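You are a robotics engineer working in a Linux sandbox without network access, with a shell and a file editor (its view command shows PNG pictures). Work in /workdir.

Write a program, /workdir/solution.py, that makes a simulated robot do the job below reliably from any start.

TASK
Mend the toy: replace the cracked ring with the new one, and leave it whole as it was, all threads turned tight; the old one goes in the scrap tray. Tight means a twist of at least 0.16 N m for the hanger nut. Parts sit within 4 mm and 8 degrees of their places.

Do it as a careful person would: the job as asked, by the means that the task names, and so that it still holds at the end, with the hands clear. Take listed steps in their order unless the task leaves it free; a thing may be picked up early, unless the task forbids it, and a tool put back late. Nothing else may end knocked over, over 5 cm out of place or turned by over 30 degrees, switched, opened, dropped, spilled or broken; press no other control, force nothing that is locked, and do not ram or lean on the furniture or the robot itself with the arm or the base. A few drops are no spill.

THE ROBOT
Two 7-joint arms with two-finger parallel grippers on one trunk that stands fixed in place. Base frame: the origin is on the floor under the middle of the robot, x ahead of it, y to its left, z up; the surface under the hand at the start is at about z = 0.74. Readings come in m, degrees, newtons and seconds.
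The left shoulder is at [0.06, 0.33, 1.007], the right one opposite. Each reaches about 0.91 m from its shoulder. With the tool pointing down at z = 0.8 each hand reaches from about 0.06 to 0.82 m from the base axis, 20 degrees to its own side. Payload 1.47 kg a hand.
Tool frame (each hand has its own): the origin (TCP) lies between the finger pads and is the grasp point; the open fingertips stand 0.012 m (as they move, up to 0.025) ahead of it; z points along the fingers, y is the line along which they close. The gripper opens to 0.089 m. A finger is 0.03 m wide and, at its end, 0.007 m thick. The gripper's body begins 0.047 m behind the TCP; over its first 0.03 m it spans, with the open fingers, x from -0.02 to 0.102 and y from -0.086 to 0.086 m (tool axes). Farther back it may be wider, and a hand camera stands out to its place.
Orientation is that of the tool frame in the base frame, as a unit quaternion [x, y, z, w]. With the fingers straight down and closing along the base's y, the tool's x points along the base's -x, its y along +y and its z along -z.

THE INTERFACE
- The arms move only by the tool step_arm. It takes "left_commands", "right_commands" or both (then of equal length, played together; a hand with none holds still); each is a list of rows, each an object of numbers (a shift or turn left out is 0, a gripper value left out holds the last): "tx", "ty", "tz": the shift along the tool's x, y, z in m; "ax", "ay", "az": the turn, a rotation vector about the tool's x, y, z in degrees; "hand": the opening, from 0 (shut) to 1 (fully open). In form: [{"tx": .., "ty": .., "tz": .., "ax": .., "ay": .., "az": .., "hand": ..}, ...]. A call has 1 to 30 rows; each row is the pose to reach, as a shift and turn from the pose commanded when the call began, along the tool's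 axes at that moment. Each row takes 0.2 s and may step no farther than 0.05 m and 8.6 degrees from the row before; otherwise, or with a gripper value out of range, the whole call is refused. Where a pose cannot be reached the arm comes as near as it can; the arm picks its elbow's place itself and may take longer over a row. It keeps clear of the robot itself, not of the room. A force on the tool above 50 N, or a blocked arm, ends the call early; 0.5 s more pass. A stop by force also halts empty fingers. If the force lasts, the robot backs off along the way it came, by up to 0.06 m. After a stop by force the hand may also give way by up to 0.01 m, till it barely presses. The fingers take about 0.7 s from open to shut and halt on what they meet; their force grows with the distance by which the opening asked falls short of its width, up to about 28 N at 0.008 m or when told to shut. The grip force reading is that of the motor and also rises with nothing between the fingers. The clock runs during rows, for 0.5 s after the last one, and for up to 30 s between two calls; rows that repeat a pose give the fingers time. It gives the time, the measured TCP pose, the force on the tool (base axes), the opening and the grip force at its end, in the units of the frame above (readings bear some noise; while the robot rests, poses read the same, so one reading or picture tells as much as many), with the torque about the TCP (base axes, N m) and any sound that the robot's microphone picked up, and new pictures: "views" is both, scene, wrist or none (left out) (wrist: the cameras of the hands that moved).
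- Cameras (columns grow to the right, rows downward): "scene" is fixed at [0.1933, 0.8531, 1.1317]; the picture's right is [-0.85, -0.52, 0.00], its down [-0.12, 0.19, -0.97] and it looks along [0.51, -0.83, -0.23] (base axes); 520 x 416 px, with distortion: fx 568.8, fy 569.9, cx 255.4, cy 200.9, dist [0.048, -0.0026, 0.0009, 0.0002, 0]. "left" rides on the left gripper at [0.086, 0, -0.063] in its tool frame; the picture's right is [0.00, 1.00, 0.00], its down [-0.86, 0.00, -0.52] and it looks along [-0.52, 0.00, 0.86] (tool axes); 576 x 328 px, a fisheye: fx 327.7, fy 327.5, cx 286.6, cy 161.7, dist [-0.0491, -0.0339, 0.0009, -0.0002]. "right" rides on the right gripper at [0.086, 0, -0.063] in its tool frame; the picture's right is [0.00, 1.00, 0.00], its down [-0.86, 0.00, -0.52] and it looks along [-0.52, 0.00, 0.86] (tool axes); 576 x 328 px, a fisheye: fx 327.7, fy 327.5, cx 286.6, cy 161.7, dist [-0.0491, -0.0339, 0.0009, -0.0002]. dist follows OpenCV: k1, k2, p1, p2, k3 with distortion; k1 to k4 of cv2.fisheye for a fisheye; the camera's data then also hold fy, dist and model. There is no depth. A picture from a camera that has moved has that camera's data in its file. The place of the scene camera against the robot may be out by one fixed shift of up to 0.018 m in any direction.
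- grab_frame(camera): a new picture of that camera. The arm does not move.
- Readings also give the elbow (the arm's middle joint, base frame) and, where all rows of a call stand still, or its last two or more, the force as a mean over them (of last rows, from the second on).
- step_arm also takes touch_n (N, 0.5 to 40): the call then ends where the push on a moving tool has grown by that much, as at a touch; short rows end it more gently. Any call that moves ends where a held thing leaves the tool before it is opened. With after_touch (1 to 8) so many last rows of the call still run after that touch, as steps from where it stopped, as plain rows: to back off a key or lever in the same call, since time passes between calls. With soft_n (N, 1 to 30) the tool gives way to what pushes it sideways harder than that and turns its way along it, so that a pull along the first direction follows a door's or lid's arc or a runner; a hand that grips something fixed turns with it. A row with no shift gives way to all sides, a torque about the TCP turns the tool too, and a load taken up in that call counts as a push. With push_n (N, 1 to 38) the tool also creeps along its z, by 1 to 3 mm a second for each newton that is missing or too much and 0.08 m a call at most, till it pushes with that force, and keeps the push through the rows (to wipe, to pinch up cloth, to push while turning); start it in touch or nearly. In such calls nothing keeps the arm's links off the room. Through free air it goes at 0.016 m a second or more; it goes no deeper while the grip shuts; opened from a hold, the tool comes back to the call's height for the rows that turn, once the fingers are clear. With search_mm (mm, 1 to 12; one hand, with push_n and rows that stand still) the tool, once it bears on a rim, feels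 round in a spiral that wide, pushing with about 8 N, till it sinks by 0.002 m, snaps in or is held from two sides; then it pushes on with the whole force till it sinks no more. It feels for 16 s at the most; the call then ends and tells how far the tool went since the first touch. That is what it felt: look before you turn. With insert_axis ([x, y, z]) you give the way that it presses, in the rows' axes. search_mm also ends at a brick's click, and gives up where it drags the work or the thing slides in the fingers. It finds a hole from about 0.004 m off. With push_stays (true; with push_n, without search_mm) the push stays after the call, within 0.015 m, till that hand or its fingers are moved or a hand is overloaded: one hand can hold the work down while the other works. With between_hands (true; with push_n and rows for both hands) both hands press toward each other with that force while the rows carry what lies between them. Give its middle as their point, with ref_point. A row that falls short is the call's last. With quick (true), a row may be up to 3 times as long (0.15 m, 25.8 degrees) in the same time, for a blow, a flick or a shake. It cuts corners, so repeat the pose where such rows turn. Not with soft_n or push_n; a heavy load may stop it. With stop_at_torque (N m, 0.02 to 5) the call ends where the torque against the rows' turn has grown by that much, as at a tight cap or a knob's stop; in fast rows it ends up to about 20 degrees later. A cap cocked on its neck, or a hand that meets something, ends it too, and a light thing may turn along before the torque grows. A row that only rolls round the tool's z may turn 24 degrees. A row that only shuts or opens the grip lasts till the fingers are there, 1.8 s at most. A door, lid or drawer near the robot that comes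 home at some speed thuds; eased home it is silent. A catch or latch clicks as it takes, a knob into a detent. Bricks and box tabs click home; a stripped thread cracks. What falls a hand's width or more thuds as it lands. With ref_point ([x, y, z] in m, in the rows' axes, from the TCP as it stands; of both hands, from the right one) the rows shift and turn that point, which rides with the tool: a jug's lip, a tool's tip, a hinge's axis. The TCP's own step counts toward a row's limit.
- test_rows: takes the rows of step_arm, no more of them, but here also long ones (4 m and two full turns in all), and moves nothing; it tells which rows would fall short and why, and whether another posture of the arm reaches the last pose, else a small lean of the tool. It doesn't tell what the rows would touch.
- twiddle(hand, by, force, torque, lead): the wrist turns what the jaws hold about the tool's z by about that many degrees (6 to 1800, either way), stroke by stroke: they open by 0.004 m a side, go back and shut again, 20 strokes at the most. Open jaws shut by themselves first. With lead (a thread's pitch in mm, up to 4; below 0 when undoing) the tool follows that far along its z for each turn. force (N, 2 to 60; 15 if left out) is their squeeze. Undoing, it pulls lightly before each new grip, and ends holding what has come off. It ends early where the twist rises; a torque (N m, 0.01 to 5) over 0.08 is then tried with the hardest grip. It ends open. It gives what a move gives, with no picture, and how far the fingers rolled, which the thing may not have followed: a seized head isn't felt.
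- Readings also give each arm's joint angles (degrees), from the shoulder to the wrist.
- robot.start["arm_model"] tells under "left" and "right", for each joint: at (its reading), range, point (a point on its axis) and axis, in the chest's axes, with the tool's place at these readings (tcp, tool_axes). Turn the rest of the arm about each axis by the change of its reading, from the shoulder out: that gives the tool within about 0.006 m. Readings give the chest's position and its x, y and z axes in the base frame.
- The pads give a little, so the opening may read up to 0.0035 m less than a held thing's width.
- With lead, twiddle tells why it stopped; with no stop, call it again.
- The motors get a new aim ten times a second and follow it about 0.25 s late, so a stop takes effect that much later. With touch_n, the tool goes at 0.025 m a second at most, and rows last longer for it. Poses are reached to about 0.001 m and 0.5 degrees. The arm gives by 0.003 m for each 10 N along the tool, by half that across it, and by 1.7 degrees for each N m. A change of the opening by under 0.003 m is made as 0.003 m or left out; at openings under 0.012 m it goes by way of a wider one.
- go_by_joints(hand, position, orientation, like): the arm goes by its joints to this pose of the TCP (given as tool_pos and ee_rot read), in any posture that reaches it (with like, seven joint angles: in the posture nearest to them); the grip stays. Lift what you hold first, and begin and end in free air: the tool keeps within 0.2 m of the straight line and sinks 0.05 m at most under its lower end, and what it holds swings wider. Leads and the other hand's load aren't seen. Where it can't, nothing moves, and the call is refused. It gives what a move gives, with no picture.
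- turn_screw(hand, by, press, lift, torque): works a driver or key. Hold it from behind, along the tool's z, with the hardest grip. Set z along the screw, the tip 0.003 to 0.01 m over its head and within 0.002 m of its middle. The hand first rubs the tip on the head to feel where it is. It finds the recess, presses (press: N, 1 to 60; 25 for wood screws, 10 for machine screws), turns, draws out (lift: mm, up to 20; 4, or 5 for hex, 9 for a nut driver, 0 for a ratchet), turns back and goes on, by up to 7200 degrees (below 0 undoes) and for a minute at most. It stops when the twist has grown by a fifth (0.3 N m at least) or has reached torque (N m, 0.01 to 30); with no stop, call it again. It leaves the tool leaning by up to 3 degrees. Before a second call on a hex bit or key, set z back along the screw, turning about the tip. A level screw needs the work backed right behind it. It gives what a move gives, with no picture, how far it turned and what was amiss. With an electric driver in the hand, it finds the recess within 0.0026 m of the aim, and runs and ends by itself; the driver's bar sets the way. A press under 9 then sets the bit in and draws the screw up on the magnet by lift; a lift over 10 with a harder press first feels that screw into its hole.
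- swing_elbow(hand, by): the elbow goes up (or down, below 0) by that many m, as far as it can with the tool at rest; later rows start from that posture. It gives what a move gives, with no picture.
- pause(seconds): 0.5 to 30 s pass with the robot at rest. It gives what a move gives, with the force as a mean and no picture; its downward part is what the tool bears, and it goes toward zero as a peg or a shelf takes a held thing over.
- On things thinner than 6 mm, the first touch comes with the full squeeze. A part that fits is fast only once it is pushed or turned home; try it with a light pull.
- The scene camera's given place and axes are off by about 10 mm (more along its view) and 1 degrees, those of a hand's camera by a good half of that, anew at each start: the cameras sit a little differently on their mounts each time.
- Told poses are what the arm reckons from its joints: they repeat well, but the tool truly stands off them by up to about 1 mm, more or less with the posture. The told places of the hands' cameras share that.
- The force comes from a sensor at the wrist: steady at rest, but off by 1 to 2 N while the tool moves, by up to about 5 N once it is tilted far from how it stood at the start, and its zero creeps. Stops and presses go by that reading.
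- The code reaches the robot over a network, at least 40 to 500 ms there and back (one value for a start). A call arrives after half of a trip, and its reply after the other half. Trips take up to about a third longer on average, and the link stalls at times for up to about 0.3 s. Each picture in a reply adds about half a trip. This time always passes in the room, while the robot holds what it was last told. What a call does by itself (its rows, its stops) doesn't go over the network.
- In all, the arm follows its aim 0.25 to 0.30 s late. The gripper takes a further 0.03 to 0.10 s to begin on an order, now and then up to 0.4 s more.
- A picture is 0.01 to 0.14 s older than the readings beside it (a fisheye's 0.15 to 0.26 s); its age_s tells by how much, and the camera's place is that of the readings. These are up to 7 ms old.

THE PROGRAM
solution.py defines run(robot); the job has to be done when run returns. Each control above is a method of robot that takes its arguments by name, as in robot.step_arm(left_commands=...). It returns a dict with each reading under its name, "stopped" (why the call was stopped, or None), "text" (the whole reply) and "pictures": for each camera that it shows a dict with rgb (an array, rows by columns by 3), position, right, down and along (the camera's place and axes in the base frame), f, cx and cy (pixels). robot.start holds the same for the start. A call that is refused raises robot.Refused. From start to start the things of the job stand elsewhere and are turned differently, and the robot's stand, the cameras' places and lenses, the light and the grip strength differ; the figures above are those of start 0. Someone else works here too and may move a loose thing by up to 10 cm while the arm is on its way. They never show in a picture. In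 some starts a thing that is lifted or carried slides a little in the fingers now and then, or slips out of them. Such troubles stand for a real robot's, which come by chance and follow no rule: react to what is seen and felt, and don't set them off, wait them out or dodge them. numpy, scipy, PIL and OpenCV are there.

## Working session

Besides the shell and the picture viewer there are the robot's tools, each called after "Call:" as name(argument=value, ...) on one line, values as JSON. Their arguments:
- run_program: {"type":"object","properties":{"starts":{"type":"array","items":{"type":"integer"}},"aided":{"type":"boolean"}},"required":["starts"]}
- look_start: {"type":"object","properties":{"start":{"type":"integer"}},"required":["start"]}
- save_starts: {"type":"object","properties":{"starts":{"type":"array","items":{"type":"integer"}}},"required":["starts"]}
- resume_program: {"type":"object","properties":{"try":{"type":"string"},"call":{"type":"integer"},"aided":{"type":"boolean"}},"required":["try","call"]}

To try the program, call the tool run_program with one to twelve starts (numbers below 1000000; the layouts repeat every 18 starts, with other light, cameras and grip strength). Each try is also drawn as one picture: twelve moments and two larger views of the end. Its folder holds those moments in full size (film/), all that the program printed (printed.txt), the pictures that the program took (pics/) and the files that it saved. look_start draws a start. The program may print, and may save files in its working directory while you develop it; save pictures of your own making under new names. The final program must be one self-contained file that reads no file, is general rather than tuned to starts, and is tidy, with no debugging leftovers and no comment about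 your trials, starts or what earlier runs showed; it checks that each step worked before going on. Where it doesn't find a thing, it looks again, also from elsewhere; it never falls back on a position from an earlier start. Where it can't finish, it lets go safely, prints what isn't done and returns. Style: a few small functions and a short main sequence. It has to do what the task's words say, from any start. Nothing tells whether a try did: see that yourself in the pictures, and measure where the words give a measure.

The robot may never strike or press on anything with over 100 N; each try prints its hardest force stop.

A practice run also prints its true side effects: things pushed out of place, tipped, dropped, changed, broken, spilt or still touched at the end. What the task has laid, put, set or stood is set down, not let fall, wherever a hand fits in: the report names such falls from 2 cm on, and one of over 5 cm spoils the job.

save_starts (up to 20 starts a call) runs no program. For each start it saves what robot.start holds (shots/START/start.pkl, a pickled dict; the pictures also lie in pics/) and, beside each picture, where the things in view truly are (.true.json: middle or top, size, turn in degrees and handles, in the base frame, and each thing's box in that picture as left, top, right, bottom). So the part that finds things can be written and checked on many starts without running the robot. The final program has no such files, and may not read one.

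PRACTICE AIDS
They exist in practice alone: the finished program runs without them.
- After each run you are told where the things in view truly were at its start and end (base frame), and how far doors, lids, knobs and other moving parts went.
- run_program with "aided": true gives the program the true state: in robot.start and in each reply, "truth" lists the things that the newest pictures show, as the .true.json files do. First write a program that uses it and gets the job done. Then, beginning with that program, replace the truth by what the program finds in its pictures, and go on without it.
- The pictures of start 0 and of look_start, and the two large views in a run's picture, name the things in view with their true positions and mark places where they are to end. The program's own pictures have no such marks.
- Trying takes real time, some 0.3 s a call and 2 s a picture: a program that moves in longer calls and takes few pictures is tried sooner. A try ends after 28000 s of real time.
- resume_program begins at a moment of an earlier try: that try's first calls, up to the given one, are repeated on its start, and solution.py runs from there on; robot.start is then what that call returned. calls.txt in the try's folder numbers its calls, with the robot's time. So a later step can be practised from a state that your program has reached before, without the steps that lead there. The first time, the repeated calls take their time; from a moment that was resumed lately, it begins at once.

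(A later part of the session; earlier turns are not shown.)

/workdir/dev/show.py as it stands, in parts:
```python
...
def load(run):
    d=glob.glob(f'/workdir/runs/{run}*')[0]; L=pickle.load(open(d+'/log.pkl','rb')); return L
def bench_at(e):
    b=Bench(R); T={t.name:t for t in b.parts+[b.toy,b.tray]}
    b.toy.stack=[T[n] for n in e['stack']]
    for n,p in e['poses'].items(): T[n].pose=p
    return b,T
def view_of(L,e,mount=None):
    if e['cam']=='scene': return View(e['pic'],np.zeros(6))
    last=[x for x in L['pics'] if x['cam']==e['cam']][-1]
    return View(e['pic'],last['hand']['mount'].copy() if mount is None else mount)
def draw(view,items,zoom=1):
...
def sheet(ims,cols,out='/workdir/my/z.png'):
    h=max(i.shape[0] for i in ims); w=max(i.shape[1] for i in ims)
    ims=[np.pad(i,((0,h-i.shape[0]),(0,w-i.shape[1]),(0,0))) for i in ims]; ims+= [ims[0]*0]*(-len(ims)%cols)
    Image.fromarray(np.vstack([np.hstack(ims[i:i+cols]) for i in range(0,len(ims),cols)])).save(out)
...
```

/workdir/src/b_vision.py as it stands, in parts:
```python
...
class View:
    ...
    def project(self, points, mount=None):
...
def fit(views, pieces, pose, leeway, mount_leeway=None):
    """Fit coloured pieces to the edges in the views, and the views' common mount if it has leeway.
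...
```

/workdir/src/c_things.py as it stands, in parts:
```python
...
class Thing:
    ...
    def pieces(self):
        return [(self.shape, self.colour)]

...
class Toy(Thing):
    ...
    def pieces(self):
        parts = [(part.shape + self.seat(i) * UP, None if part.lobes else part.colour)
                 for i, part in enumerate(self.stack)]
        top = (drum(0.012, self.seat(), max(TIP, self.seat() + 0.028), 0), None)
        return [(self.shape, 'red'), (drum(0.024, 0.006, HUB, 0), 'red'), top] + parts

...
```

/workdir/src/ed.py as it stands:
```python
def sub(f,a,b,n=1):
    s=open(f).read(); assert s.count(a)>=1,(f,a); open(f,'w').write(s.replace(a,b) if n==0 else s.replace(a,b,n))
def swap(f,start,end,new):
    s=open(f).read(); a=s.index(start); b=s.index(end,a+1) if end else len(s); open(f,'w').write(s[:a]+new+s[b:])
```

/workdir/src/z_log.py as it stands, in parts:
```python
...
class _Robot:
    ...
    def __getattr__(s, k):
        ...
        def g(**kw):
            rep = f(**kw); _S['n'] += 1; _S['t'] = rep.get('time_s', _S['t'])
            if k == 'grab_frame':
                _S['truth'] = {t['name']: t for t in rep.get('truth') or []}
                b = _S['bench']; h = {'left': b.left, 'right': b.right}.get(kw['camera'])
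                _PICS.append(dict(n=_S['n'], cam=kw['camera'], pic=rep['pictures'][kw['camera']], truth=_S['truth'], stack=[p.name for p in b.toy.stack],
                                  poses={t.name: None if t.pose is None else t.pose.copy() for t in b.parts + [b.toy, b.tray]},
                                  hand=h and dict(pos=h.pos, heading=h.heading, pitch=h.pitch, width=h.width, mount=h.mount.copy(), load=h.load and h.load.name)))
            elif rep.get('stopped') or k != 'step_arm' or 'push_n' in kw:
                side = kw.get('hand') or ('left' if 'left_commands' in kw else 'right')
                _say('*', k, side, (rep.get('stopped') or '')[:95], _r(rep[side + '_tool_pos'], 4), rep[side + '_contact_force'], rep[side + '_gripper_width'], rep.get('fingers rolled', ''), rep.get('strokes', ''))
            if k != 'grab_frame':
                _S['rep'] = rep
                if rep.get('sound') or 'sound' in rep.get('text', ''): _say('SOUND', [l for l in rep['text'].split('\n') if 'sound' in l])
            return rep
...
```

```bash
cd /workdir; cut -c1-190 runs/013_start0/log.txt | grep -v " travel "; cd dev; python3 show.py 013
```

```text
   1    1.5  * go_by_joints right  [0.4396, -0.2708, 1.0798] [0.3, -0.3, -0.2] 0.0888  
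   2    8.1  * go_by_joints left  [0.4406, 0.3904, 1.0798] [-0.3, 0.1, -0.1] 0.0888  
   2    8.1  survey
   9   13.3   find toy [0.594, 0.224] 0.4
  28   54.0    stack ['pale', 'pink', 'yellow', 'brown', 'red']
  28   54.0   calibrated left [-0.1, 0.9, 11.2] [0.22, 0.16, 0.34] [0.69, 0.78, 0.85, 0.82] err [-0.1, 0.4, -0.0] yaw 107 true yaw -107.0 tilt 0
  38   74.1   calibrated right [2.6, -1.8, 0.7] [0.88, -0.56, -0.28] [0.78, 0.79, 0.78, 0.73] err [-0.1, 0.4, -0.0] yaw 107 true yaw -107.0 tilt 0
  38   74.1   find scrap tray [0.631, -0.105] 0.47
  38   74.1   find new ring [0.512, 0.005] 0.67
  38   74.1  mend
  38   74.1   make_room
  38   74.1   undo_nut
  38   74.1    hold_foot
  39   77.6     reach_for right 46 toy 0.037 0.022
  42   83.2      locate toy [0.585, 0.2238] 0.73 err [-0.0, 0.8, -0.0] yaw 107 true yaw -107.0 tilt 0
  46   93.9      locate toy [0.5843, 0.2237] 0.8 err [-0.7, 0.7, -0.0] yaw 107 true yaw -107.0 tilt 0
  53  110.8     * step_arm right stopped in row 4 (right hand): the force on the tool changed by as much as was asked; the comma [0.5627, 0.2204, 0.773] [-0.3, 0.7, -0.1] 0.064  
  54  114.6     * step_arm right  [0.5659, 0.2238, 0.7731] [-1.8, -1.9, 20.3] 0.0624  
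  54  114.6    reach_for left 90 hanger nut 0.027 0
  57  118.6     locate toy [0.5881, 0.2284] 0.41 err [0.1, 0.4, -0.0] yaw 107 true yaw -107.0 tilt 0
  61  123.7     locate toy [0.5881, 0.2285] 0.42 err [0.1, 0.5, -0.0] yaw 107 true yaw -107.0 tilt 0
  65  207.0    * twiddle left  [0.5884, 0.2279, 0.9387] [-0.2, -0.1, -0.1] 0.0636 -890.0 6
  66  251.9    * twiddle left it has come off its thread and is still held [0.5887, 0.2285, 0.9473] [0.1, 0.1, -0.4] 0.0424 -550.0 4
  69  256.4    hold hanger nut [-2.1, 0.6, -29.9] tilt [-0.4, 3.1] w 0.0424 0.48 err [-1.7, 1.3, 1.1] yaw 105 true yaw -105.0 tilt 1
  69  256.4    park left
  69  256.4     set_down left [0.51, 0.4, 0.74] -36.17
  74  273.7      * step_arm left stopped in row 9 (left hand): the force on the tool changed by as much as was asked; the comman [0.5118, 0.3981, 0.7706] [-0.2, 0.2, -0.1] 0.0424  
  78  284.5    release_foot
  79  286.2     * step_arm right stopped in row 5 (right hand): the held thing left the tool; the commanded pose is now the meas [0.5623, 0.2196, 0.7734] [0.1, 0.4, 0.2] 0.0636  
  84  298.4   pick left 46 brown lick
  84  298.4    reach_for left 46 brown lick 0.034 0.003
  87  302.2     locate toy [0.5883, 0.2262] 0.78 err [1.3, -0.8, -0.0] yaw 106 true yaw -106.0 tilt 0
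  92  314.4     locate toy [0.5874, 0.2273] 0.79 err [0.4, 0.3, -0.0] yaw 106 true yaw -106.0 tilt 0
 100  333.8   park left
 100  333.8    set_down left [0.63, 0.42, 0.74] -31.04
 104  343.3     * step_arm left stopped in row 9 (left hand): the force on the tool changed by as much as was asked; the comman [0.6269, 0.4214, 0.7737] [-0.2, 0.6, -0.3] 0.056  
 107  350.5   pick left 46 yellow roller
 107  350.5    reach_for left 46 yellow roller 0.03 0.003
 111  356.5     locate toy [0.5877, 0.2266] 0.76 err [0.7, -0.4, -0.0] yaw 106 true yaw -106.0 tilt 0
 111  356.5     locate yellow roller [0.5864, 0.228] 0.69 err [-0.6, 1.0, -0.0] yaw 4 true yaw -106.0 tilt 0
 116  368.7     locate toy [0.5871, 0.2278] 0.81 err [0.1, 0.8, -0.0] yaw 106 true yaw -106.0 tilt 0
 124  389.1   park left
 124  389.1    set_down left [0.53, 0.52, 0.74] -13.99
 128  399.6     * step_arm left stopped in row 8 (left hand): the force on the tool changed by as much as was asked; the comman [0.5277, 0.5216, 0.7698] [-0.3, 0.5, -0.3] 0.0545  
 131  407.0   pick left 46 pink lick
 131  407.0    reach_for left 46 pink lick 0.034 0.003
 135  413.9     locate toy [0.5879, 0.2271] 0.8 err [-0.1, 0.1, -0.0] yaw 106 true yaw -106.0 tilt 0
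 140  425.9     locate toy [0.5876, 0.2273] 0.77 err [-0.4, 0.3, -0.0] yaw 106 true yaw -106.0 tilt 0
 147  446.9   park left
 147  446.9    set_down left [0.41, 0.3, 0.74] -52.92
 151  456.1     * step_arm left stopped in row 9 (left hand): the force on the tool changed by as much as was asked; the comman [0.4089, 0.3022, 0.7747] [-0.7, 1.1, -0.5] 0.056  
 153  461.9   scrap
 155  467.5    pick right 46 cracked ring
 155  467.5     reach_for right 46 cracked ring 0.03 0.003
 158  473.4      locate toy [0.5875, 0.2279] 0.76 err [-0.5, 0.9, -0.0] yaw 106 true yaw -106.0 tilt 0
 158  473.4      locate cracked ring [0.5863, 0.2279] 0.8 err [-0.7, 0.9, -0.0] yaw 0 true yaw -106.0 tilt 0
 162  484.1      locate toy [0.5877, 0.2284] 0.88 err [-0.3, 1.4, -0.0] yaw 106 true yaw -106.0 tilt 0
 173  515.8     TROUBLE locate the scrap tray is not where it was support [0.23, 0.27, 0.31, 0.13] [[-7.0, -18.0, -2.0, 117.0, -0.0, 81.0, 150.0], [64.0, -2.0, -34.0, 143.0, -93.0, 22.0, -64
 173  515.8  survey
 180  524.0   find toy [0.59, 0.227] 0.53
 180  524.0   locate toy [0.5852, 0.227] 0.82 err [0.2, 0.0, 0.0] yaw 95 true yaw -95.0 tilt 0
 180  524.0   stack ['red']
 180  524.0   find scrap tray [0.64, -0.104] 0.42
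 180  524.0   find new ring [0.514, 0.009] 0.59
 180  524.0   find pink lick [0.419, 0.293] 0.29
 180  524.0   find yellow roller [0.532, 0.522] 0.45
 180  524.0   find brown lick [0.639, 0.417] 0.36
 180  524.0  mend
 180  524.0   park right
 180  524.0    set_down right [0.41, 0.16, 0.74] 19.46
 186  537.2  survey
 193  546.2   TROUBLE survey the right hand fell short support [0.27, 0.31, 0.13, 0.82] [[-7.0, -18.0, -1.0, 117.0, -0.0, 81.0, 150.0], [175.0, -61.0, -89.0, 91.0, -61.0, 90.0, -111.0]]
[(7, 's'), (8, 'l'), (9, 'r'), (12, 'l'), (14, 'l'), (16, 'l'), (18, 'l'), (20, 'l'), (22, 'l'), (24, 'l'), (26, 'l'), (30, 'r'), (32, 'r'), (34, 'r'), (36, 'r'), (42, 'r'), (46, 'r'), (57, 'l'), (61, 'l'), (69, 'l'), (87, 'l'), (92, 'l'), (111, 'l'), (116, 'l'), (135, 'l'), (140, 'l'), (158, 'r'), (162, 'r'), (173, 'r'), (178, 's'), (179, 'l'), (180, 'r')]
```

View /workdir/runs/013_start0/film.png

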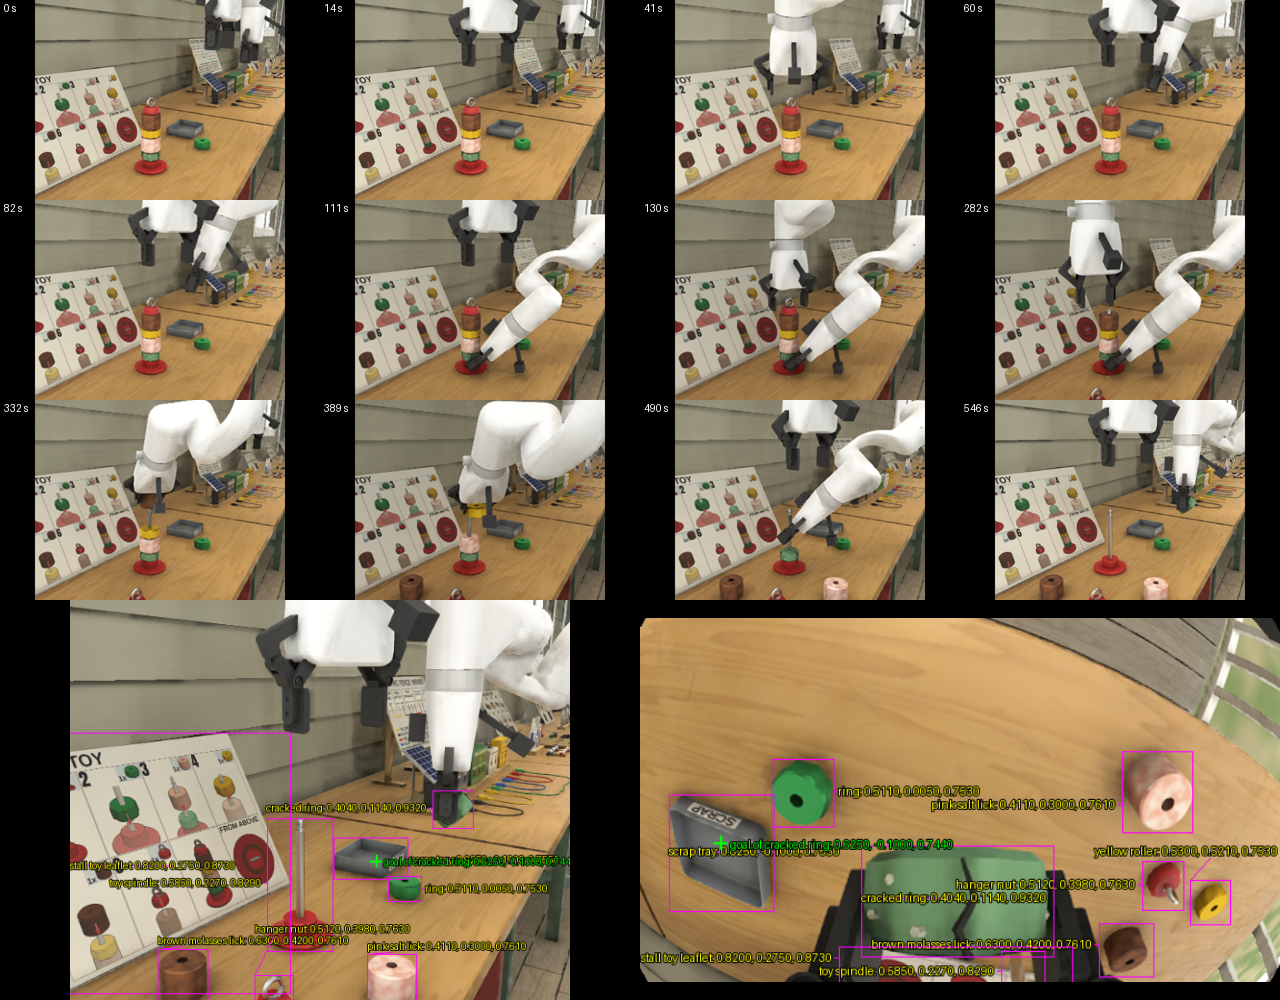

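```bash
cd /workdir/dev; python3 - <<'E'
from ed import * if False else None
E
sed -i "s/    return View(e\['pic'\],last\['hand'\]\['mount'\].copy() if mount is None else mount)/    first=[x for x in L['pics'] if x['cam']==e['cam']][0]; v=View(first['pic']); t=np.vstack([[0.55,first['hand']['pos'][1]*0.6,0]+circle(r,TABLE) for r in (0.04,0.08,0.12)])\n    gains=e['hand'].get('gains', WOOD_RGB\/np.nanmedian(v.sample(v.project(t[None])),axis=(0,1)))\n    return View(e['pic'],last['hand']['mount'].copy() if mount is None else mount,gains)/" show.py
sed -i "s/mount=h.mount.copy(),/mount=h.mount.copy(), gains=h.gains,/" ../src/z_log.py
cat > t6.py <<'E'
from show import *
L=load('013'); ims=[]; E={e['n']:e for e in L['pics']}
np.set_printoptions(precision=4,suppress=True,linewidth=200)
e=E[69]; b,T=bench_at(e); v=view_of(L,e); n=b.nut
p,q=fit([v],n.pieces(),n.pose,[.01,.01,.01,0,6,6]); print(p,q); ims.append(draw(v,[(n.pieces(),p)],2)[:,200:950])
e=E[173]; b,T=bench_at(e); v=view_of(L,e); c=b.cracked
p,q=fit([v],c.pieces(),c.pose,[.01,.01,.01,4,6,6]); print(p-c.pose,q,e['truth']['cracked ring'],c.pose, e['hand'])
ims.append(draw(v,[(c.pieces(),p),(b.tray.pieces(),np.array([0.625,-0.1,0.74,90,0,0]))],2)[:,200:950])
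for n in (9,30):
    e=E[n]; v=view_of(L,e); p,q=fit([v],b.tray.pieces(),np.array([0.625,-0.1,0.74,90,0,0]),[.02,.02,0,10,0,0]); print(p,q)
    c=v.project(p[:3]); ims.append(cv2.getRectSubPix(draw(v,[(b.tray.pieces(),p)],4),(750,656),tuple(map(float,c*4))))
sheet(ims,2)
E
python3 t6.py
```

```text
[ 0.5873  0.2302  0.943  -0.0009 -0.3697  2.9727] 0.489992005011666
[-0.0024 -0.0013  0.0032 -8.3765 -0.8674  1.5244] 0.6642224836750463 {'name': 'cracked ring', 'centre': [0.482, -0.105, 0.865], 'size': [0.055, 0.055, 0.026], 'yaw': -108.0, 'tilt': 2, 'foot_top_z': [0.851, 0.879]} [ 0.4843 -0.104   0.8508 17.928   0.      0.    ] {'pos': array([ 0.4814, -0.1048,  0.8802]), 'heading': np.float64(-0.6598673494890193), 'pitch': np.float64(46.31138728214584), 'width': 0.0517, 'mount': array([ 0.0026, -0.0018,  0.0007,  0.0154, -0.0097, -0.0049]), 'load': 'cracked ring'}
[ 0.6266 -0.093   0.74   89.4061  0.      0.    ] 0.3556889172213004
[ 0.6213 -0.104   0.74   91.3508  0.      0.    ] 0.7046450035288789  File "<stdin>", line 1
    from ed import * if False else None
                     ^^
SyntaxError: invalid syntax
```

View /workdir/my/z.png

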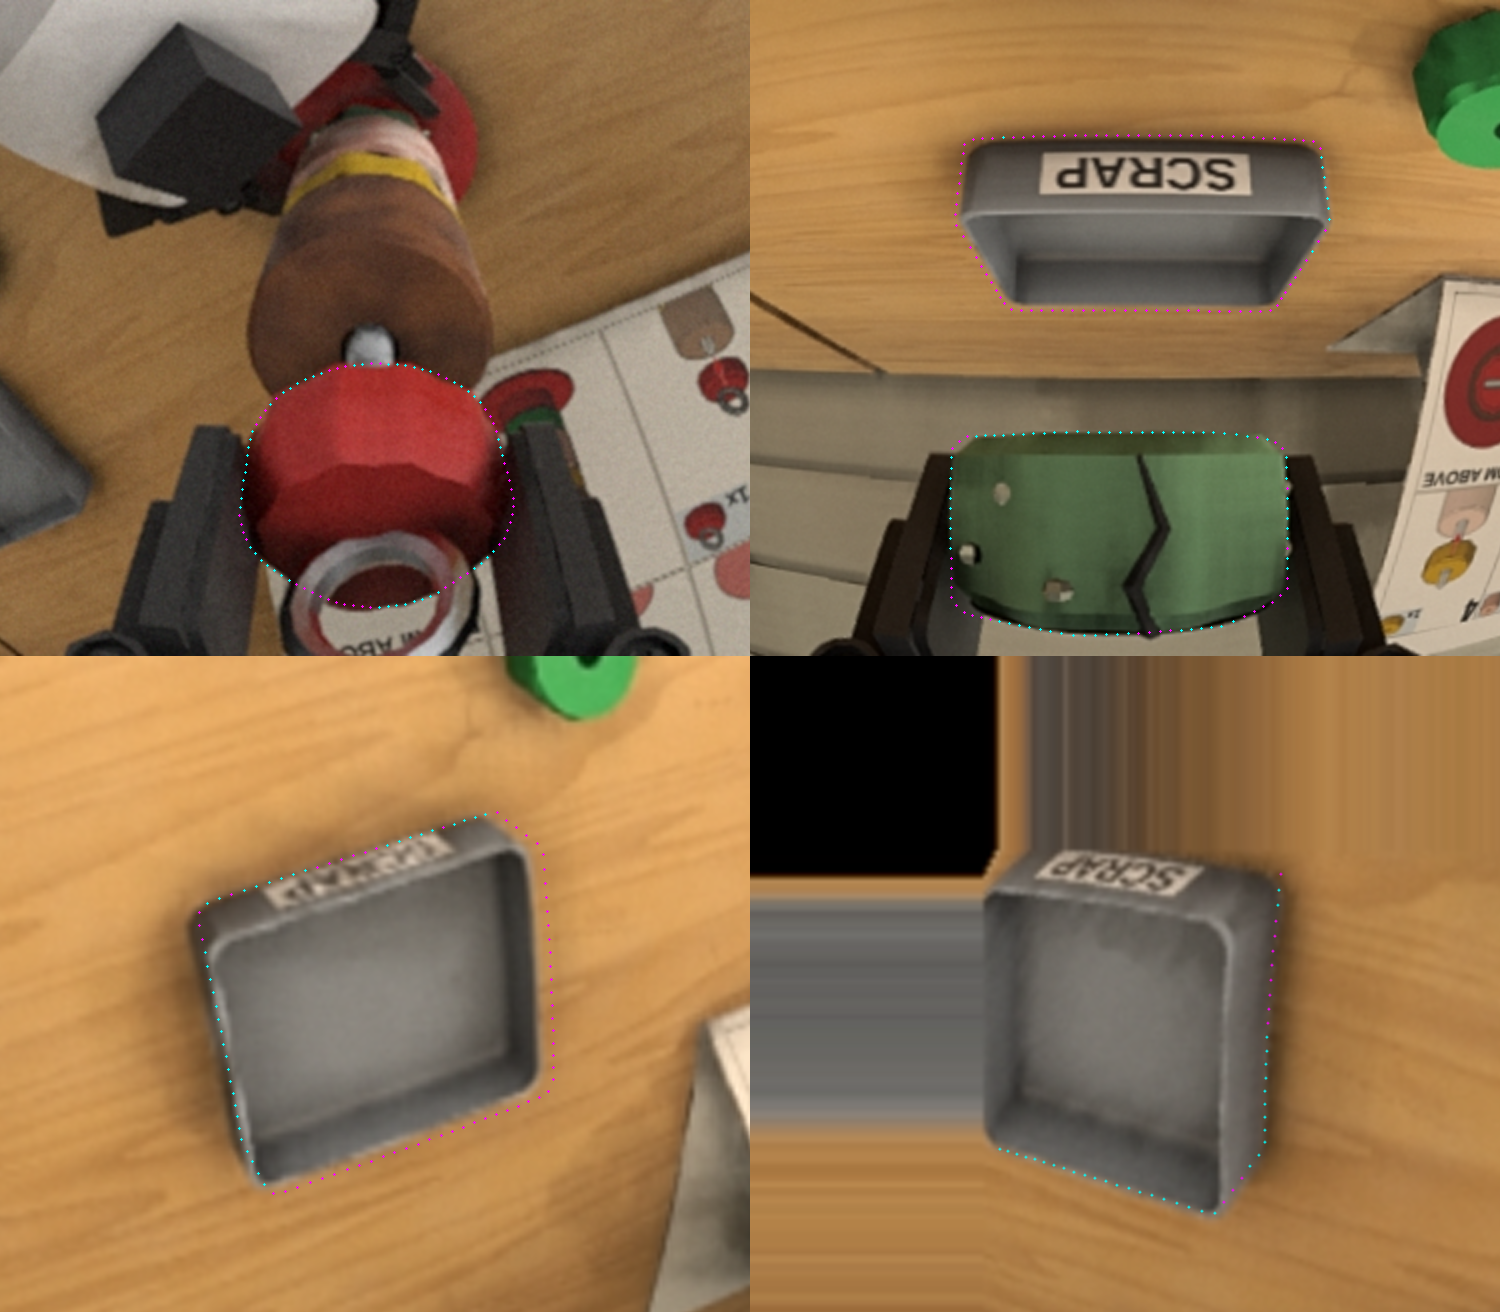

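```bash
cd /workdir/src; wc -l *.py; cat a_base.py b_vision.py
```

```text
   72 a_base.py
  117 b_vision.py
   96 c_things.py
  157 d_hand.py
  545 e_job.py
    4 ed.py
   71 z_log.py
 1062 total
"""Mend the stacking toy: swap its cracked ring for the new one and tighten the hanger nut."""
import cv2
import numpy as np
from scipy import ndimage
from scipy.optimize import least_squares
from scipy.spatial.transform import Rotation

UP = np.array([0.0, 0.0, 1.0])
TABLE = 0.74
HUB, SHOULDER, TIP = 0.030, 0.162, 0.178  # heights on the spindle, from its foot
TILTED, STEEP, UPRIGHT = 46, 70, 90       # pitches of a hand; tilted, it clears the shaft
LOW, HIGH = 0.85, 1.0                     # tool heights that clear loose parts, and the whole toy
MOUNT_LEEWAY = [0.006] * 3 + [0.01] * 3  # how far a hand's camera may sit off, in m and radians

# Colours as log red/green, log green/blue and log green, followed by the spread of each.
WOOD_RGB = (190, 152, 98)
COLOURS = {
    'wood': (0.21, 0.40, 5.0, 0.06, 0.08, 0.30), 'paper': (0.02, 0.15, 5.0, 0.05, 0.06, 0.50),
    'grey': (-0.04, -0.01, 4.7, 0.06, 0.07, 0.70), 'red': (1.00, 0.05, 4.2, 0.28, 0.15, 0.50),
    'green': (-0.80, 0.55, 4.7, 0.25, 0.16, 0.55), 'pale': (-0.25, 0.27, 4.7, 0.12, 0.10, 0.45),
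    'pink': (0.22, 0.11, 5.0, 0.09, 0.07, 0.40), 'yellow': (0.20, 1.25, 4.9, 0.10, 0.30, 0.50),
    'brown': (0.41, 0.32, 4.1, 0.12, 0.12, 0.35),
}


class Trouble(Exception):
    """A step did not work out; the job goes on from a fresh look."""


# ---------------------------------------------------------------- geometry

def level(heading):
    return np.array([np.cos(np.radians(heading)), np.sin(np.radians(heading)), 0.0])


def bearing(vector):
    return np.degrees(np.arctan2(vector[1], vector[0]))


def wrap(angle, period):
    return (angle + period / 2) % period - period / 2


def at_height(point, z):
    return np.array([point[0], point[1], z])


def apart(a, b):
    return np.hypot(a[0] - b[0], a[1] - b[1])


def attitude(heading, pitch):
    """Tool axes as columns: fingers pitched down along the heading, closing level, camera below."""
    z = level(heading) * np.cos(np.radians(pitch)) - UP * np.sin(np.radians(pitch))
    y = level(heading + 90)
    return np.column_stack([np.cross(y, z), y, z])


def circle(radius, z, count=48):
    return np.array([radius * level(a) + z * UP for a in np.arange(count) * 360 / count])


def drum(radius, low, high, chamfer, count=48):
    return np.vstack([circle(radius - chamfer, low, count), circle(radius, low + chamfer, count),
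                      circle(radius, high - chamfer, count), circle(radius - chamfer, high, count)])


def placed(points, pose):
    """Points of a thing in the base frame; a pose is x, y, z, yaw and two tilts."""
    return points @ Rotation.from_euler('zxy', pose[3:], degrees=True).as_matrix().T + pose[:3]


# ---------------------------------------------------------------- pictures

class View:
    """A picture with its camera; mount corrects the camera's told place and axes."""

    def __init__(self, picture, mount=np.zeros(6), gains=1):
        self.picture, self.mount = picture, mount
        self.eye = np.array(picture['position'])
        self.axes = np.array([picture['right'], picture['down'], picture['along']]).T
        self.rgb = cv2.GaussianBlur((picture['rgb'] * gains).astype(np.float32), (0, 0), 0.7)

    def project(self, points, mount=None):
        mount = self.mount if mount is None else mount
        rays = ((points - self.eye) @ self.axes - mount[:3]) @ Rotation.from_rotvec(mount[3:]).as_matrix()
        off_axis = np.linalg.norm(rays[..., :2], axis=-1) + 1e-12
        angle = np.arctan2(off_axis, rays[..., 2])
        lens, k = self.picture, self.picture['dist']
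        if lens['model'] == 'fisheye':
            radius = angle * np.polyval([k[3], k[2], k[1], k[0], 1], angle ** 2)
        else:
            slope = np.tan(np.minimum(angle, 1.0))
            radius = slope * np.polyval([k[4], k[1], k[0], 1], slope ** 2)
        radius = np.where(angle < 1.1, radius, 9.0)
        return rays[..., :2] * (radius / off_axis)[..., None] * [lens['f'], lens['fy']] + [lens['cx'], lens['cy']]

    def sample(self, pixels):
        """Colours at a table of pixel places, NaN outside the picture."""
        return cv2.remap(self.rgb, pixels.astype(np.float32), None, cv2.INTER_LINEAR,
                         borderMode=cv2.BORDER_CONSTANT, borderValue=(np.nan,) * 3)

    def shows(self, colour, points):
        return likeness(self.sample(self.project(points)), colour)

    def outline(self, points, pose):
        """Points of a convex piece that lie on its silhouette, their pixels and outward normals."""
        world = placed(points, pose)
        rays = world - self.eye
        ahead = rays.mean(0) / np.linalg.norm(rays.mean(0))
        side = np.cross(self.axes[:, 1], ahead)
        flat = np.column_stack([rays @ side, rays @ np.cross(ahead, side)]) / (rays @ ahead)[:, None]
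        hull = cv2.convexHull((1000 * flat).astype(np.float32), returnPoints=False).ravel()
        hull = np.append(hull, hull[0])
        run = np.append(0, np.cumsum(np.linalg.norm(np.diff(flat[hull], axis=0), axis=1)))
        marks = np.linspace(0, run[-1], 96, endpoint=False)
        rim = np.column_stack([np.interp(marks, run, points[hull, k]) for k in range(3)])
        pixels = self.project(placed(rim, pose))
        normals = (np.roll(pixels, -1, 0) - np.roll(pixels, 1, 0))[:, ::-1] * [1, -1]
        return rim, pixels, normals / (np.linalg.norm(normals, axis=1)[:, None] + 1e-9)

    def edges(self, pieces, pose, reach):
        """Silhouette points in view, where their edges really lie (or NaN), and their normals."""
        outlines = [self.outline(points, pose) for points, _ in pieces]
        steps = np.arange(-reach - 3, reach + 3.1, 0.5)
        for (_, colour), (rim, pixels, normals) in zip(pieces, outlines):
            keep = np.all((pixels > 4) & (pixels < np.array(self.rgb.shape[1::-1]) - 5), axis=1)
            for _, other, _ in outlines:
                if other is not pixels:
                    cover = other.astype(np.float32)
                    keep &= [cv2.pointPolygonTest(cover, tuple(p), True) < -1 for p in pixels]
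            if colour and keep.any():
                rim, pixels, normals = rim[keep], pixels[keep], normals[keep]
                lines = pixels[:, None] + steps[:, None] * normals[:, None]
                along = (normals[:, ::-1] * [1, -1])[:, None]
                profiles = np.mean([self.sample(lines + k * along) for k in (-1, 0, 1)], axis=0)
                shifts = steps[0] + 0.5 * colour_ends(profiles, colour)
                yield rim, pixels + shifts[:, None] * normals, normals


def likeness(rgb, colour):
    """How surely pixels have this colour rather than another, from 0 to 1."""
    logs = np.log(rgb + 12.0)
    tint = np.concatenate([-np.diff(logs, axis=-1), logs[..., 1:2]], axis=-1)
    odds = {name: (1 + np.sum(((tint - c[:3]) / c[3:]) ** 2, axis=-1) / 8) ** -5 for name, c in COLOURS.items()}
    return odds[colour] / (sum(odds.values()) + 0.002)


def colour_ends(profiles, colour):
    """Fractional index at which each profile leaves the colour, NaN where it does not."""
    like = likeness(profiles, colour)
    inner, outer = like[:, 2:-10], like[:, 10:-2]
    slope = np.nan_to_num(np.linalg.norm(profiles[:, 7:-5] - profiles[:, 5:-7], axis=-1))
    score = np.nan_to_num(slope * np.maximum(inner - outer, 0) * np.sqrt(inner))
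    rows, best = np.arange(len(score)), score.argmax(1)
    for _ in range(4):
        best = np.clip(best, 1, slope.shape[1] - 2)
        before, peak, after = (slope[rows, best + k] for k in (-1, 0, 1))
        index = 6 + best + 0.5 * (before - after) / (before - 2 * peak + after - 1e-6)
        best = best - 1 + np.argmax([before, peak, after], axis=0)
    return np.where((score.max(1) > 1.5) & (peak >= np.maximum(before, after)), index, np.nan)


def fit(views, pieces, pose, leeway, mount_leeway=None):
    """Fit coloured pieces to the edges in the views, and the views' common mount if it has leeway.

    Returns the pose and the share of the silhouettes that the edges bear out."""
    first = np.append(pose, views[0].mount)
    scale = np.append(leeway, mount_leeway or np.zeros(6))
    loose = np.eye(12)[:, scale > 0] * scale[:, None]
    change = np.zeros(loose.shape[1])

    def misses(change):
        pose, mount = np.split(first + loose @ change, 2)
        return np.concatenate([[np.nan]] + [
            np.sum((view.project(placed(rim, pose), mount if mount_leeway else None) - found) * normals, 1)
            for view, rim, found, normals in edges])

    for reach in (18, 10, 5, 3, 3):
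        edges = [(view, *edge) for view in views for edge in view.edges(pieces, pose, reach)]
        change = least_squares(lambda c: np.append(np.nan_to_num(misses(c)), c), change,
                               loss='soft_l1', f_scale=reach / 6).x
        pose, mount = np.split(first + loose @ change, 2)
        if mount_leeway:
            views[0].mount[:] = mount
    miss = np.abs(misses(change))
    return pose, np.sum(np.exp(-0.5 * np.nan_to_num(miss, nan=9.0) ** 2)) / max(len(miss), 24)
```

```bash
cd /workdir/src; cat c_things.py d_hand.py
```

```text
# ---------------------------------------------------------------- things

class Thing:
    """Something on the table: its convex shape, its colour, and the height at which it is gripped."""

    def __init__(self, name, colour, shape, grip=0.030, lobes=0):
        self.name, self.colour, self.shape, self.grip, self.lobes = name, colour, shape, grip, lobes
        self.radius = np.linalg.norm(shape[:, :2], axis=1).max()
        self.height = shape[:, 2].max()
        self.width = 2 * self.radius - 0.002
        self.pose = None

    def put(self, pose):
        self.pose = np.array(pose, dtype=float)

    def pieces(self):
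        return [(self.shape, self.colour)]

    def probes(self):
        """Points that have the thing's colour from most sides."""
        return circle(0.55 * self.radius, self.height / 2, 8)

    def columns(self):
        """Upright cylinders that enclose it: x, y, radius, top."""
        return [(*self.pose[:2], self.radius, self.pose[2] + self.height)]


class Toy(Thing):
    """The spindle with the parts that are on it."""

    def __init__(self):
        super().__init__('toy', 'red', drum(0.048, 0, 0.006, 0.0015), grip=0.196)
        self.stack, self.width = [], 0.043

    def put(self, pose):
        super().put(pose)
        for i, part in enumerate(self.stack):
            part.put([*(self.pose[:3] + self.seat(i) * UP), 0 if part.pose is None else part.pose[3], 0, 0])

    def seat(self, count=None):
        """Height over the foot at which a part rests on so many others."""
        return HUB + sum(part.height for part in self.stack[:count])

    def pieces(self):
        parts = [(part.shape + self.seat(i) * UP, None if part.lobes else part.colour)
                 for i, part in enumerate(self.stack)]
        top = (drum(0.012, self.seat(), max(TIP, self.seat() + 0.028), 0), None)
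        return [(self.shape, 'red'), (drum(0.024, 0.006, HUB, 0), 'red'), top] + parts

    def probes(self):
        return circle(0.038, 0.005, 12)

    def columns(self):
        sizes = [(self.radius, self.height), (0.028, self.seat()), (0.014, max(TIP, self.seat() + 0.028))]
        return [(*self.pose[:2], radius, TABLE + top) for radius, top in sizes]


def ring(name, colour):
    return Thing(name, colour, drum(0.0275, 0, 0.026, 0.002, 8), lobes=8)


def lick(name, colour):
    return Thing(name, colour, drum(0.028, 0, 0.042, 0.002), grip=0.034)


def hanger_nut():
    return Thing('hanger nut', 'red', np.vstack([drum(0.0218, 0, 0.016, 0.001), circle(0.014, 0.022)]), grip=0.027)


def scrap_tray():
    corners = [drum(0.006, 0, 0.030, 0, 12) + [x, y, 0] for x in (-0.059, 0.059) for y in (-0.049, 0.049)]
    return Thing('scrap tray', 'grey', np.vstack(corners), lobes=2)


def table_grid(cell):
    x, y = np.meshgrid(np.arange(0.25, 0.95, cell), np.arange(-0.40, 0.80, cell), indexing='ij')
    return np.stack([x, y, np.full_like(x, TABLE)], axis=-1)


def find(thing, views, margin):
    """Where on the table the views show the thing's colour standing free, and how clearly."""
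    grid = table_grid(0.01)
    grid = (grid if margin is None else grid[margin > 0]).reshape(-1, 1, 3)
    around = grid + circle(thing.radius + 0.018, thing.height / 3, 12)
    grounds = ('wood',) if margin is None or thing.colour == 'grey' else ('wood', 'grey')
    score, count = 0, 1
    for view in views:
        inside = view.shows(thing.colour, grid + thing.probes())
        outside = np.nan_to_num(sum(view.shows(ground, around) for ground in grounds))
        score = score + np.nan_to_num(inside).mean(1) * outside.mean(1)
        count = count + np.isfinite(inside).mean(1)
    score, grid = score / count, grid[:, 0]
    peak = np.linalg.norm(grid - grid[score.argmax()], axis=1) < 0.04
    return np.average(grid, axis=0, weights=peak * (score + 1e-3) ** 6), score.max()


# ---------------------------------------------------------------- hands

class Hand:
    """One arm with its gripper and its camera."""

    # Spheres that enclose the open hand: x, y, z in the tool frame, and the radius.
    BODY = np.array([(x, side * y, z, radius) for side in (-1, 1) for x, y, z, radius in (
        (0, 0.050, 0.002, 0.016), (0, 0.058, -0.03, 0.02), (0, 0.06, -0.065, 0.028),
        (0.082, 0.012, -0.07, 0.02), (0.045, 0, -0.09, 0.03), (0, 0.01, -0.12, 0.045),
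        (0, 0, -0.18, 0.055), (0, 0, -0.25, 0.09))])

    def __init__(self, robot, side):
        self.robot, self.side = robot, side
        self.sign = 1 if side == 'left' else -1
        self.shoulder = np.add(robot.start['chest position'], robot.start['arm_model'][side]['point'][0])
        self.mount, self.calibrated = np.zeros(6), False
        self.load, self.hold, self.pressing = None, None, False
        self.read(robot.start)
        self.aim = (self.heading, UPRIGHT)
        view = View(robot.start['pictures'][side])
        table = np.vstack([[0.55, self.pos[1], 0] + circle(radius, TABLE) for radius in (0.04, 0.08, 0.12)])
        self.gains = WOOD_RGB / np.nanmedian(view.sample(view.project(table[None])), axis=(0, 1))

    def read(self, reply):
        self.pos = np.array(reply[f'{self.side}_tool_pos'])
        self.axes = Rotation.from_quat(reply[f'{self.side}_ee_rot']).as_matrix()
        self.width = reply[f'{self.side}_gripper_width']
        self.force, self.torque = reply[f'{self.side}_contact_force'], reply[f'{self.side}_torque']
        middle = self.azimuth(self.pos) - 180  # of the headings that the wrist can roll to
        self.heading = middle + wrap(bearing(self.axes[:, 1]) - 90 - middle, 360)
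        self.pitch = bearing([self.axes[:, 2] @ level(self.heading), -self.axes[2, 2]])

    def azimuth(self, point):
        return bearing(point[:2] - self.shoulder[:2])

    def stretch(self, point, heading, pitch):
        """Distance from the shoulder to the wrist."""
        return np.linalg.norm(point - 0.247 * attitude(heading, pitch)[:, 2] - self.shoulder)

    def spheres(self, point, heading, pitch):
        return np.column_stack([point + self.BODY[:, :3] @ attitude(heading, pitch).T, self.BODY[:, 3]])

    def look(self):
        return View(self.robot.grab_frame(camera=self.side)['pictures'][self.side], self.mount, self.gains)

    def call(self, control, **arguments):
        """Run a control, see that the load is still there, and return why it stopped."""
        try:
            reply = control(**arguments)
        except self.robot.Refused as refusal:
            raise Trouble(f'the {self.side} arm refused: {refusal}')
        self.read(reply)
        stopped = reply['stopped'] or ''
        if self.load and (self.width < self.load.width - 0.008 or f'{self.side} hand): the held' in stopped):
            lost, self.load = self.load, None
            raise Trouble(f'the {lost.name} slipped from the fingers')
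        if self.load:
            self.load.put(self.load_pose(self.pos, self.heading))
        return stopped

    def play(self, rows, **options):
        return self.call(self.robot.step_arm, **{f'{self.side}_commands': rows}, **options)

    def row(self, point, heading, pitch):
        turn = Rotation.from_matrix(self.axes.T @ attitude(heading, pitch)).as_rotvec(degrees=True)
        values = np.append((point - self.pos) @ self.axes, turn)
        return dict(zip(('tx', 'ty', 'tz', 'ax', 'ay', 'az'), values.tolist()))

    def advance(self, goal, step, **options):
        """One call's worth of the straight way to the goal and the aim."""
        here, there = np.array([*self.pos, self.heading, self.pitch]), np.array([*goal, *self.aim])
        count = 1 + int(max(np.linalg.norm(goal - self.pos) / step, np.linalg.norm((there - here)[3:]) / 7))
        way = np.linspace(here, there, count + 1)[1:25]
        rows = [self.row(pose[:3], *pose[3:]) for pose in way]
        return self.play(rows + rows[-1:] * 2 * (count == len(way)), **options)

    def probe(self, goal, step, force):
        """Go straight toward the goal until the tool meets this force; tell whether it did."""
        for _ in range(3 + int(np.linalg.norm(goal - self.pos) / step / 20)):
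            if self.advance(goal, step, touch_n=force):
                return True
            if np.linalg.norm(goal - self.pos) < 0.0025:
                return False
        raise Trouble(f'the {self.side} hand fell short')

    def glide(self, goal, step=0.005, force=5):
        """Go slowly to where there should be nothing in the way."""
        if self.probe(goal, step, force):
            raise Trouble(f'the {self.side} hand met something')

    def move(self, goal, heading=None, pitch=None, step=0.03):
        """Go straight through free air."""
        self.aim = (self.aim[0] if heading is None else heading, pitch or self.aim[1])
        for _ in range(5):
            if self.advance(goal, step):
                raise Trouble(f'the {self.side} hand was stopped')
            turn = np.subtract(self.aim, (self.heading, self.pitch))
            if np.linalg.norm(goal - self.pos) < 0.0025 and np.linalg.norm(turn) < 1:
                return
        raise Trouble(f'the {self.side} hand fell short')

    def settle(self, goal):
        """Go to the goal as closely as the arm can."""
        for _ in range(3):
            self.move(goal)
            if apart(goal, self.pos) < 0.0004:
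                return

    def open(self, width=0.089):
        self.load = None
        self.play([{'hand': min(1.0, width / 0.089)}] * 2)

    def grasp(self, thing):
        self.play([{'hand': 0.0}] * 3)
        if abs(self.width - thing.width) > 0.006:
            raise Trouble(f'the fingers did not close on the {thing.name}')
        self.take(thing)

    def take(self, thing):
        """Note how the thing sits in the hand: ahead, aside, up, and its turn."""
        shift = Rotation.from_euler('z', -self.heading, degrees=True).apply(thing.pose[:3] - self.pos)
        self.load, self.hold = thing, np.append(shift, thing.pose[3] - self.heading)

    def load_pose(self, point, heading):
        shift = Rotation.from_euler('z', heading, degrees=True).apply(self.hold[:3])
        return np.array([*(point + shift), self.hold[3] + heading, 0, 0])

    def tool_for(self, place, heading):
        """Where the tool has to be for its load to stand at the place."""
        return place[:3] - self.load_pose(np.zeros(3), heading)[:3]

    def twiddle(self, **arguments):
        self.load = None
        stopped = self.call(self.robot.twiddle, hand=self.side, force=20, **arguments)
        self.aim = (self.heading, UPRIGHT)
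        return stopped

    def rise(self, z=HIGH):
        if self.pos[2] < z - 0.003:
            self.move(at_height(self.pos, z), step=0.02)

    def home(self):
        return at_height(self.shoulder + [0.38, 0.06, 0], HIGH + 0.08)

    def unfold(self):
        """Take up, over the home place, a posture that leaves every joint room."""
        heading = self.azimuth(self.home()) - 30
        orientation = Rotation.from_matrix(attitude(heading, UPRIGHT)).as_quat()
        self.call(self.robot.go_by_joints, hand=self.side, position=self.home().tolist(),
                  orientation=orientation.tolist(), like=[0, -10, 0, 115, 0, 75, 150 * self.sign])
        self.aim = (heading, UPRIGHT)

    def retire(self):
        self.rise()
        self.move(self.home(), self.azimuth(self.home()) - 30, UPRIGHT)
```

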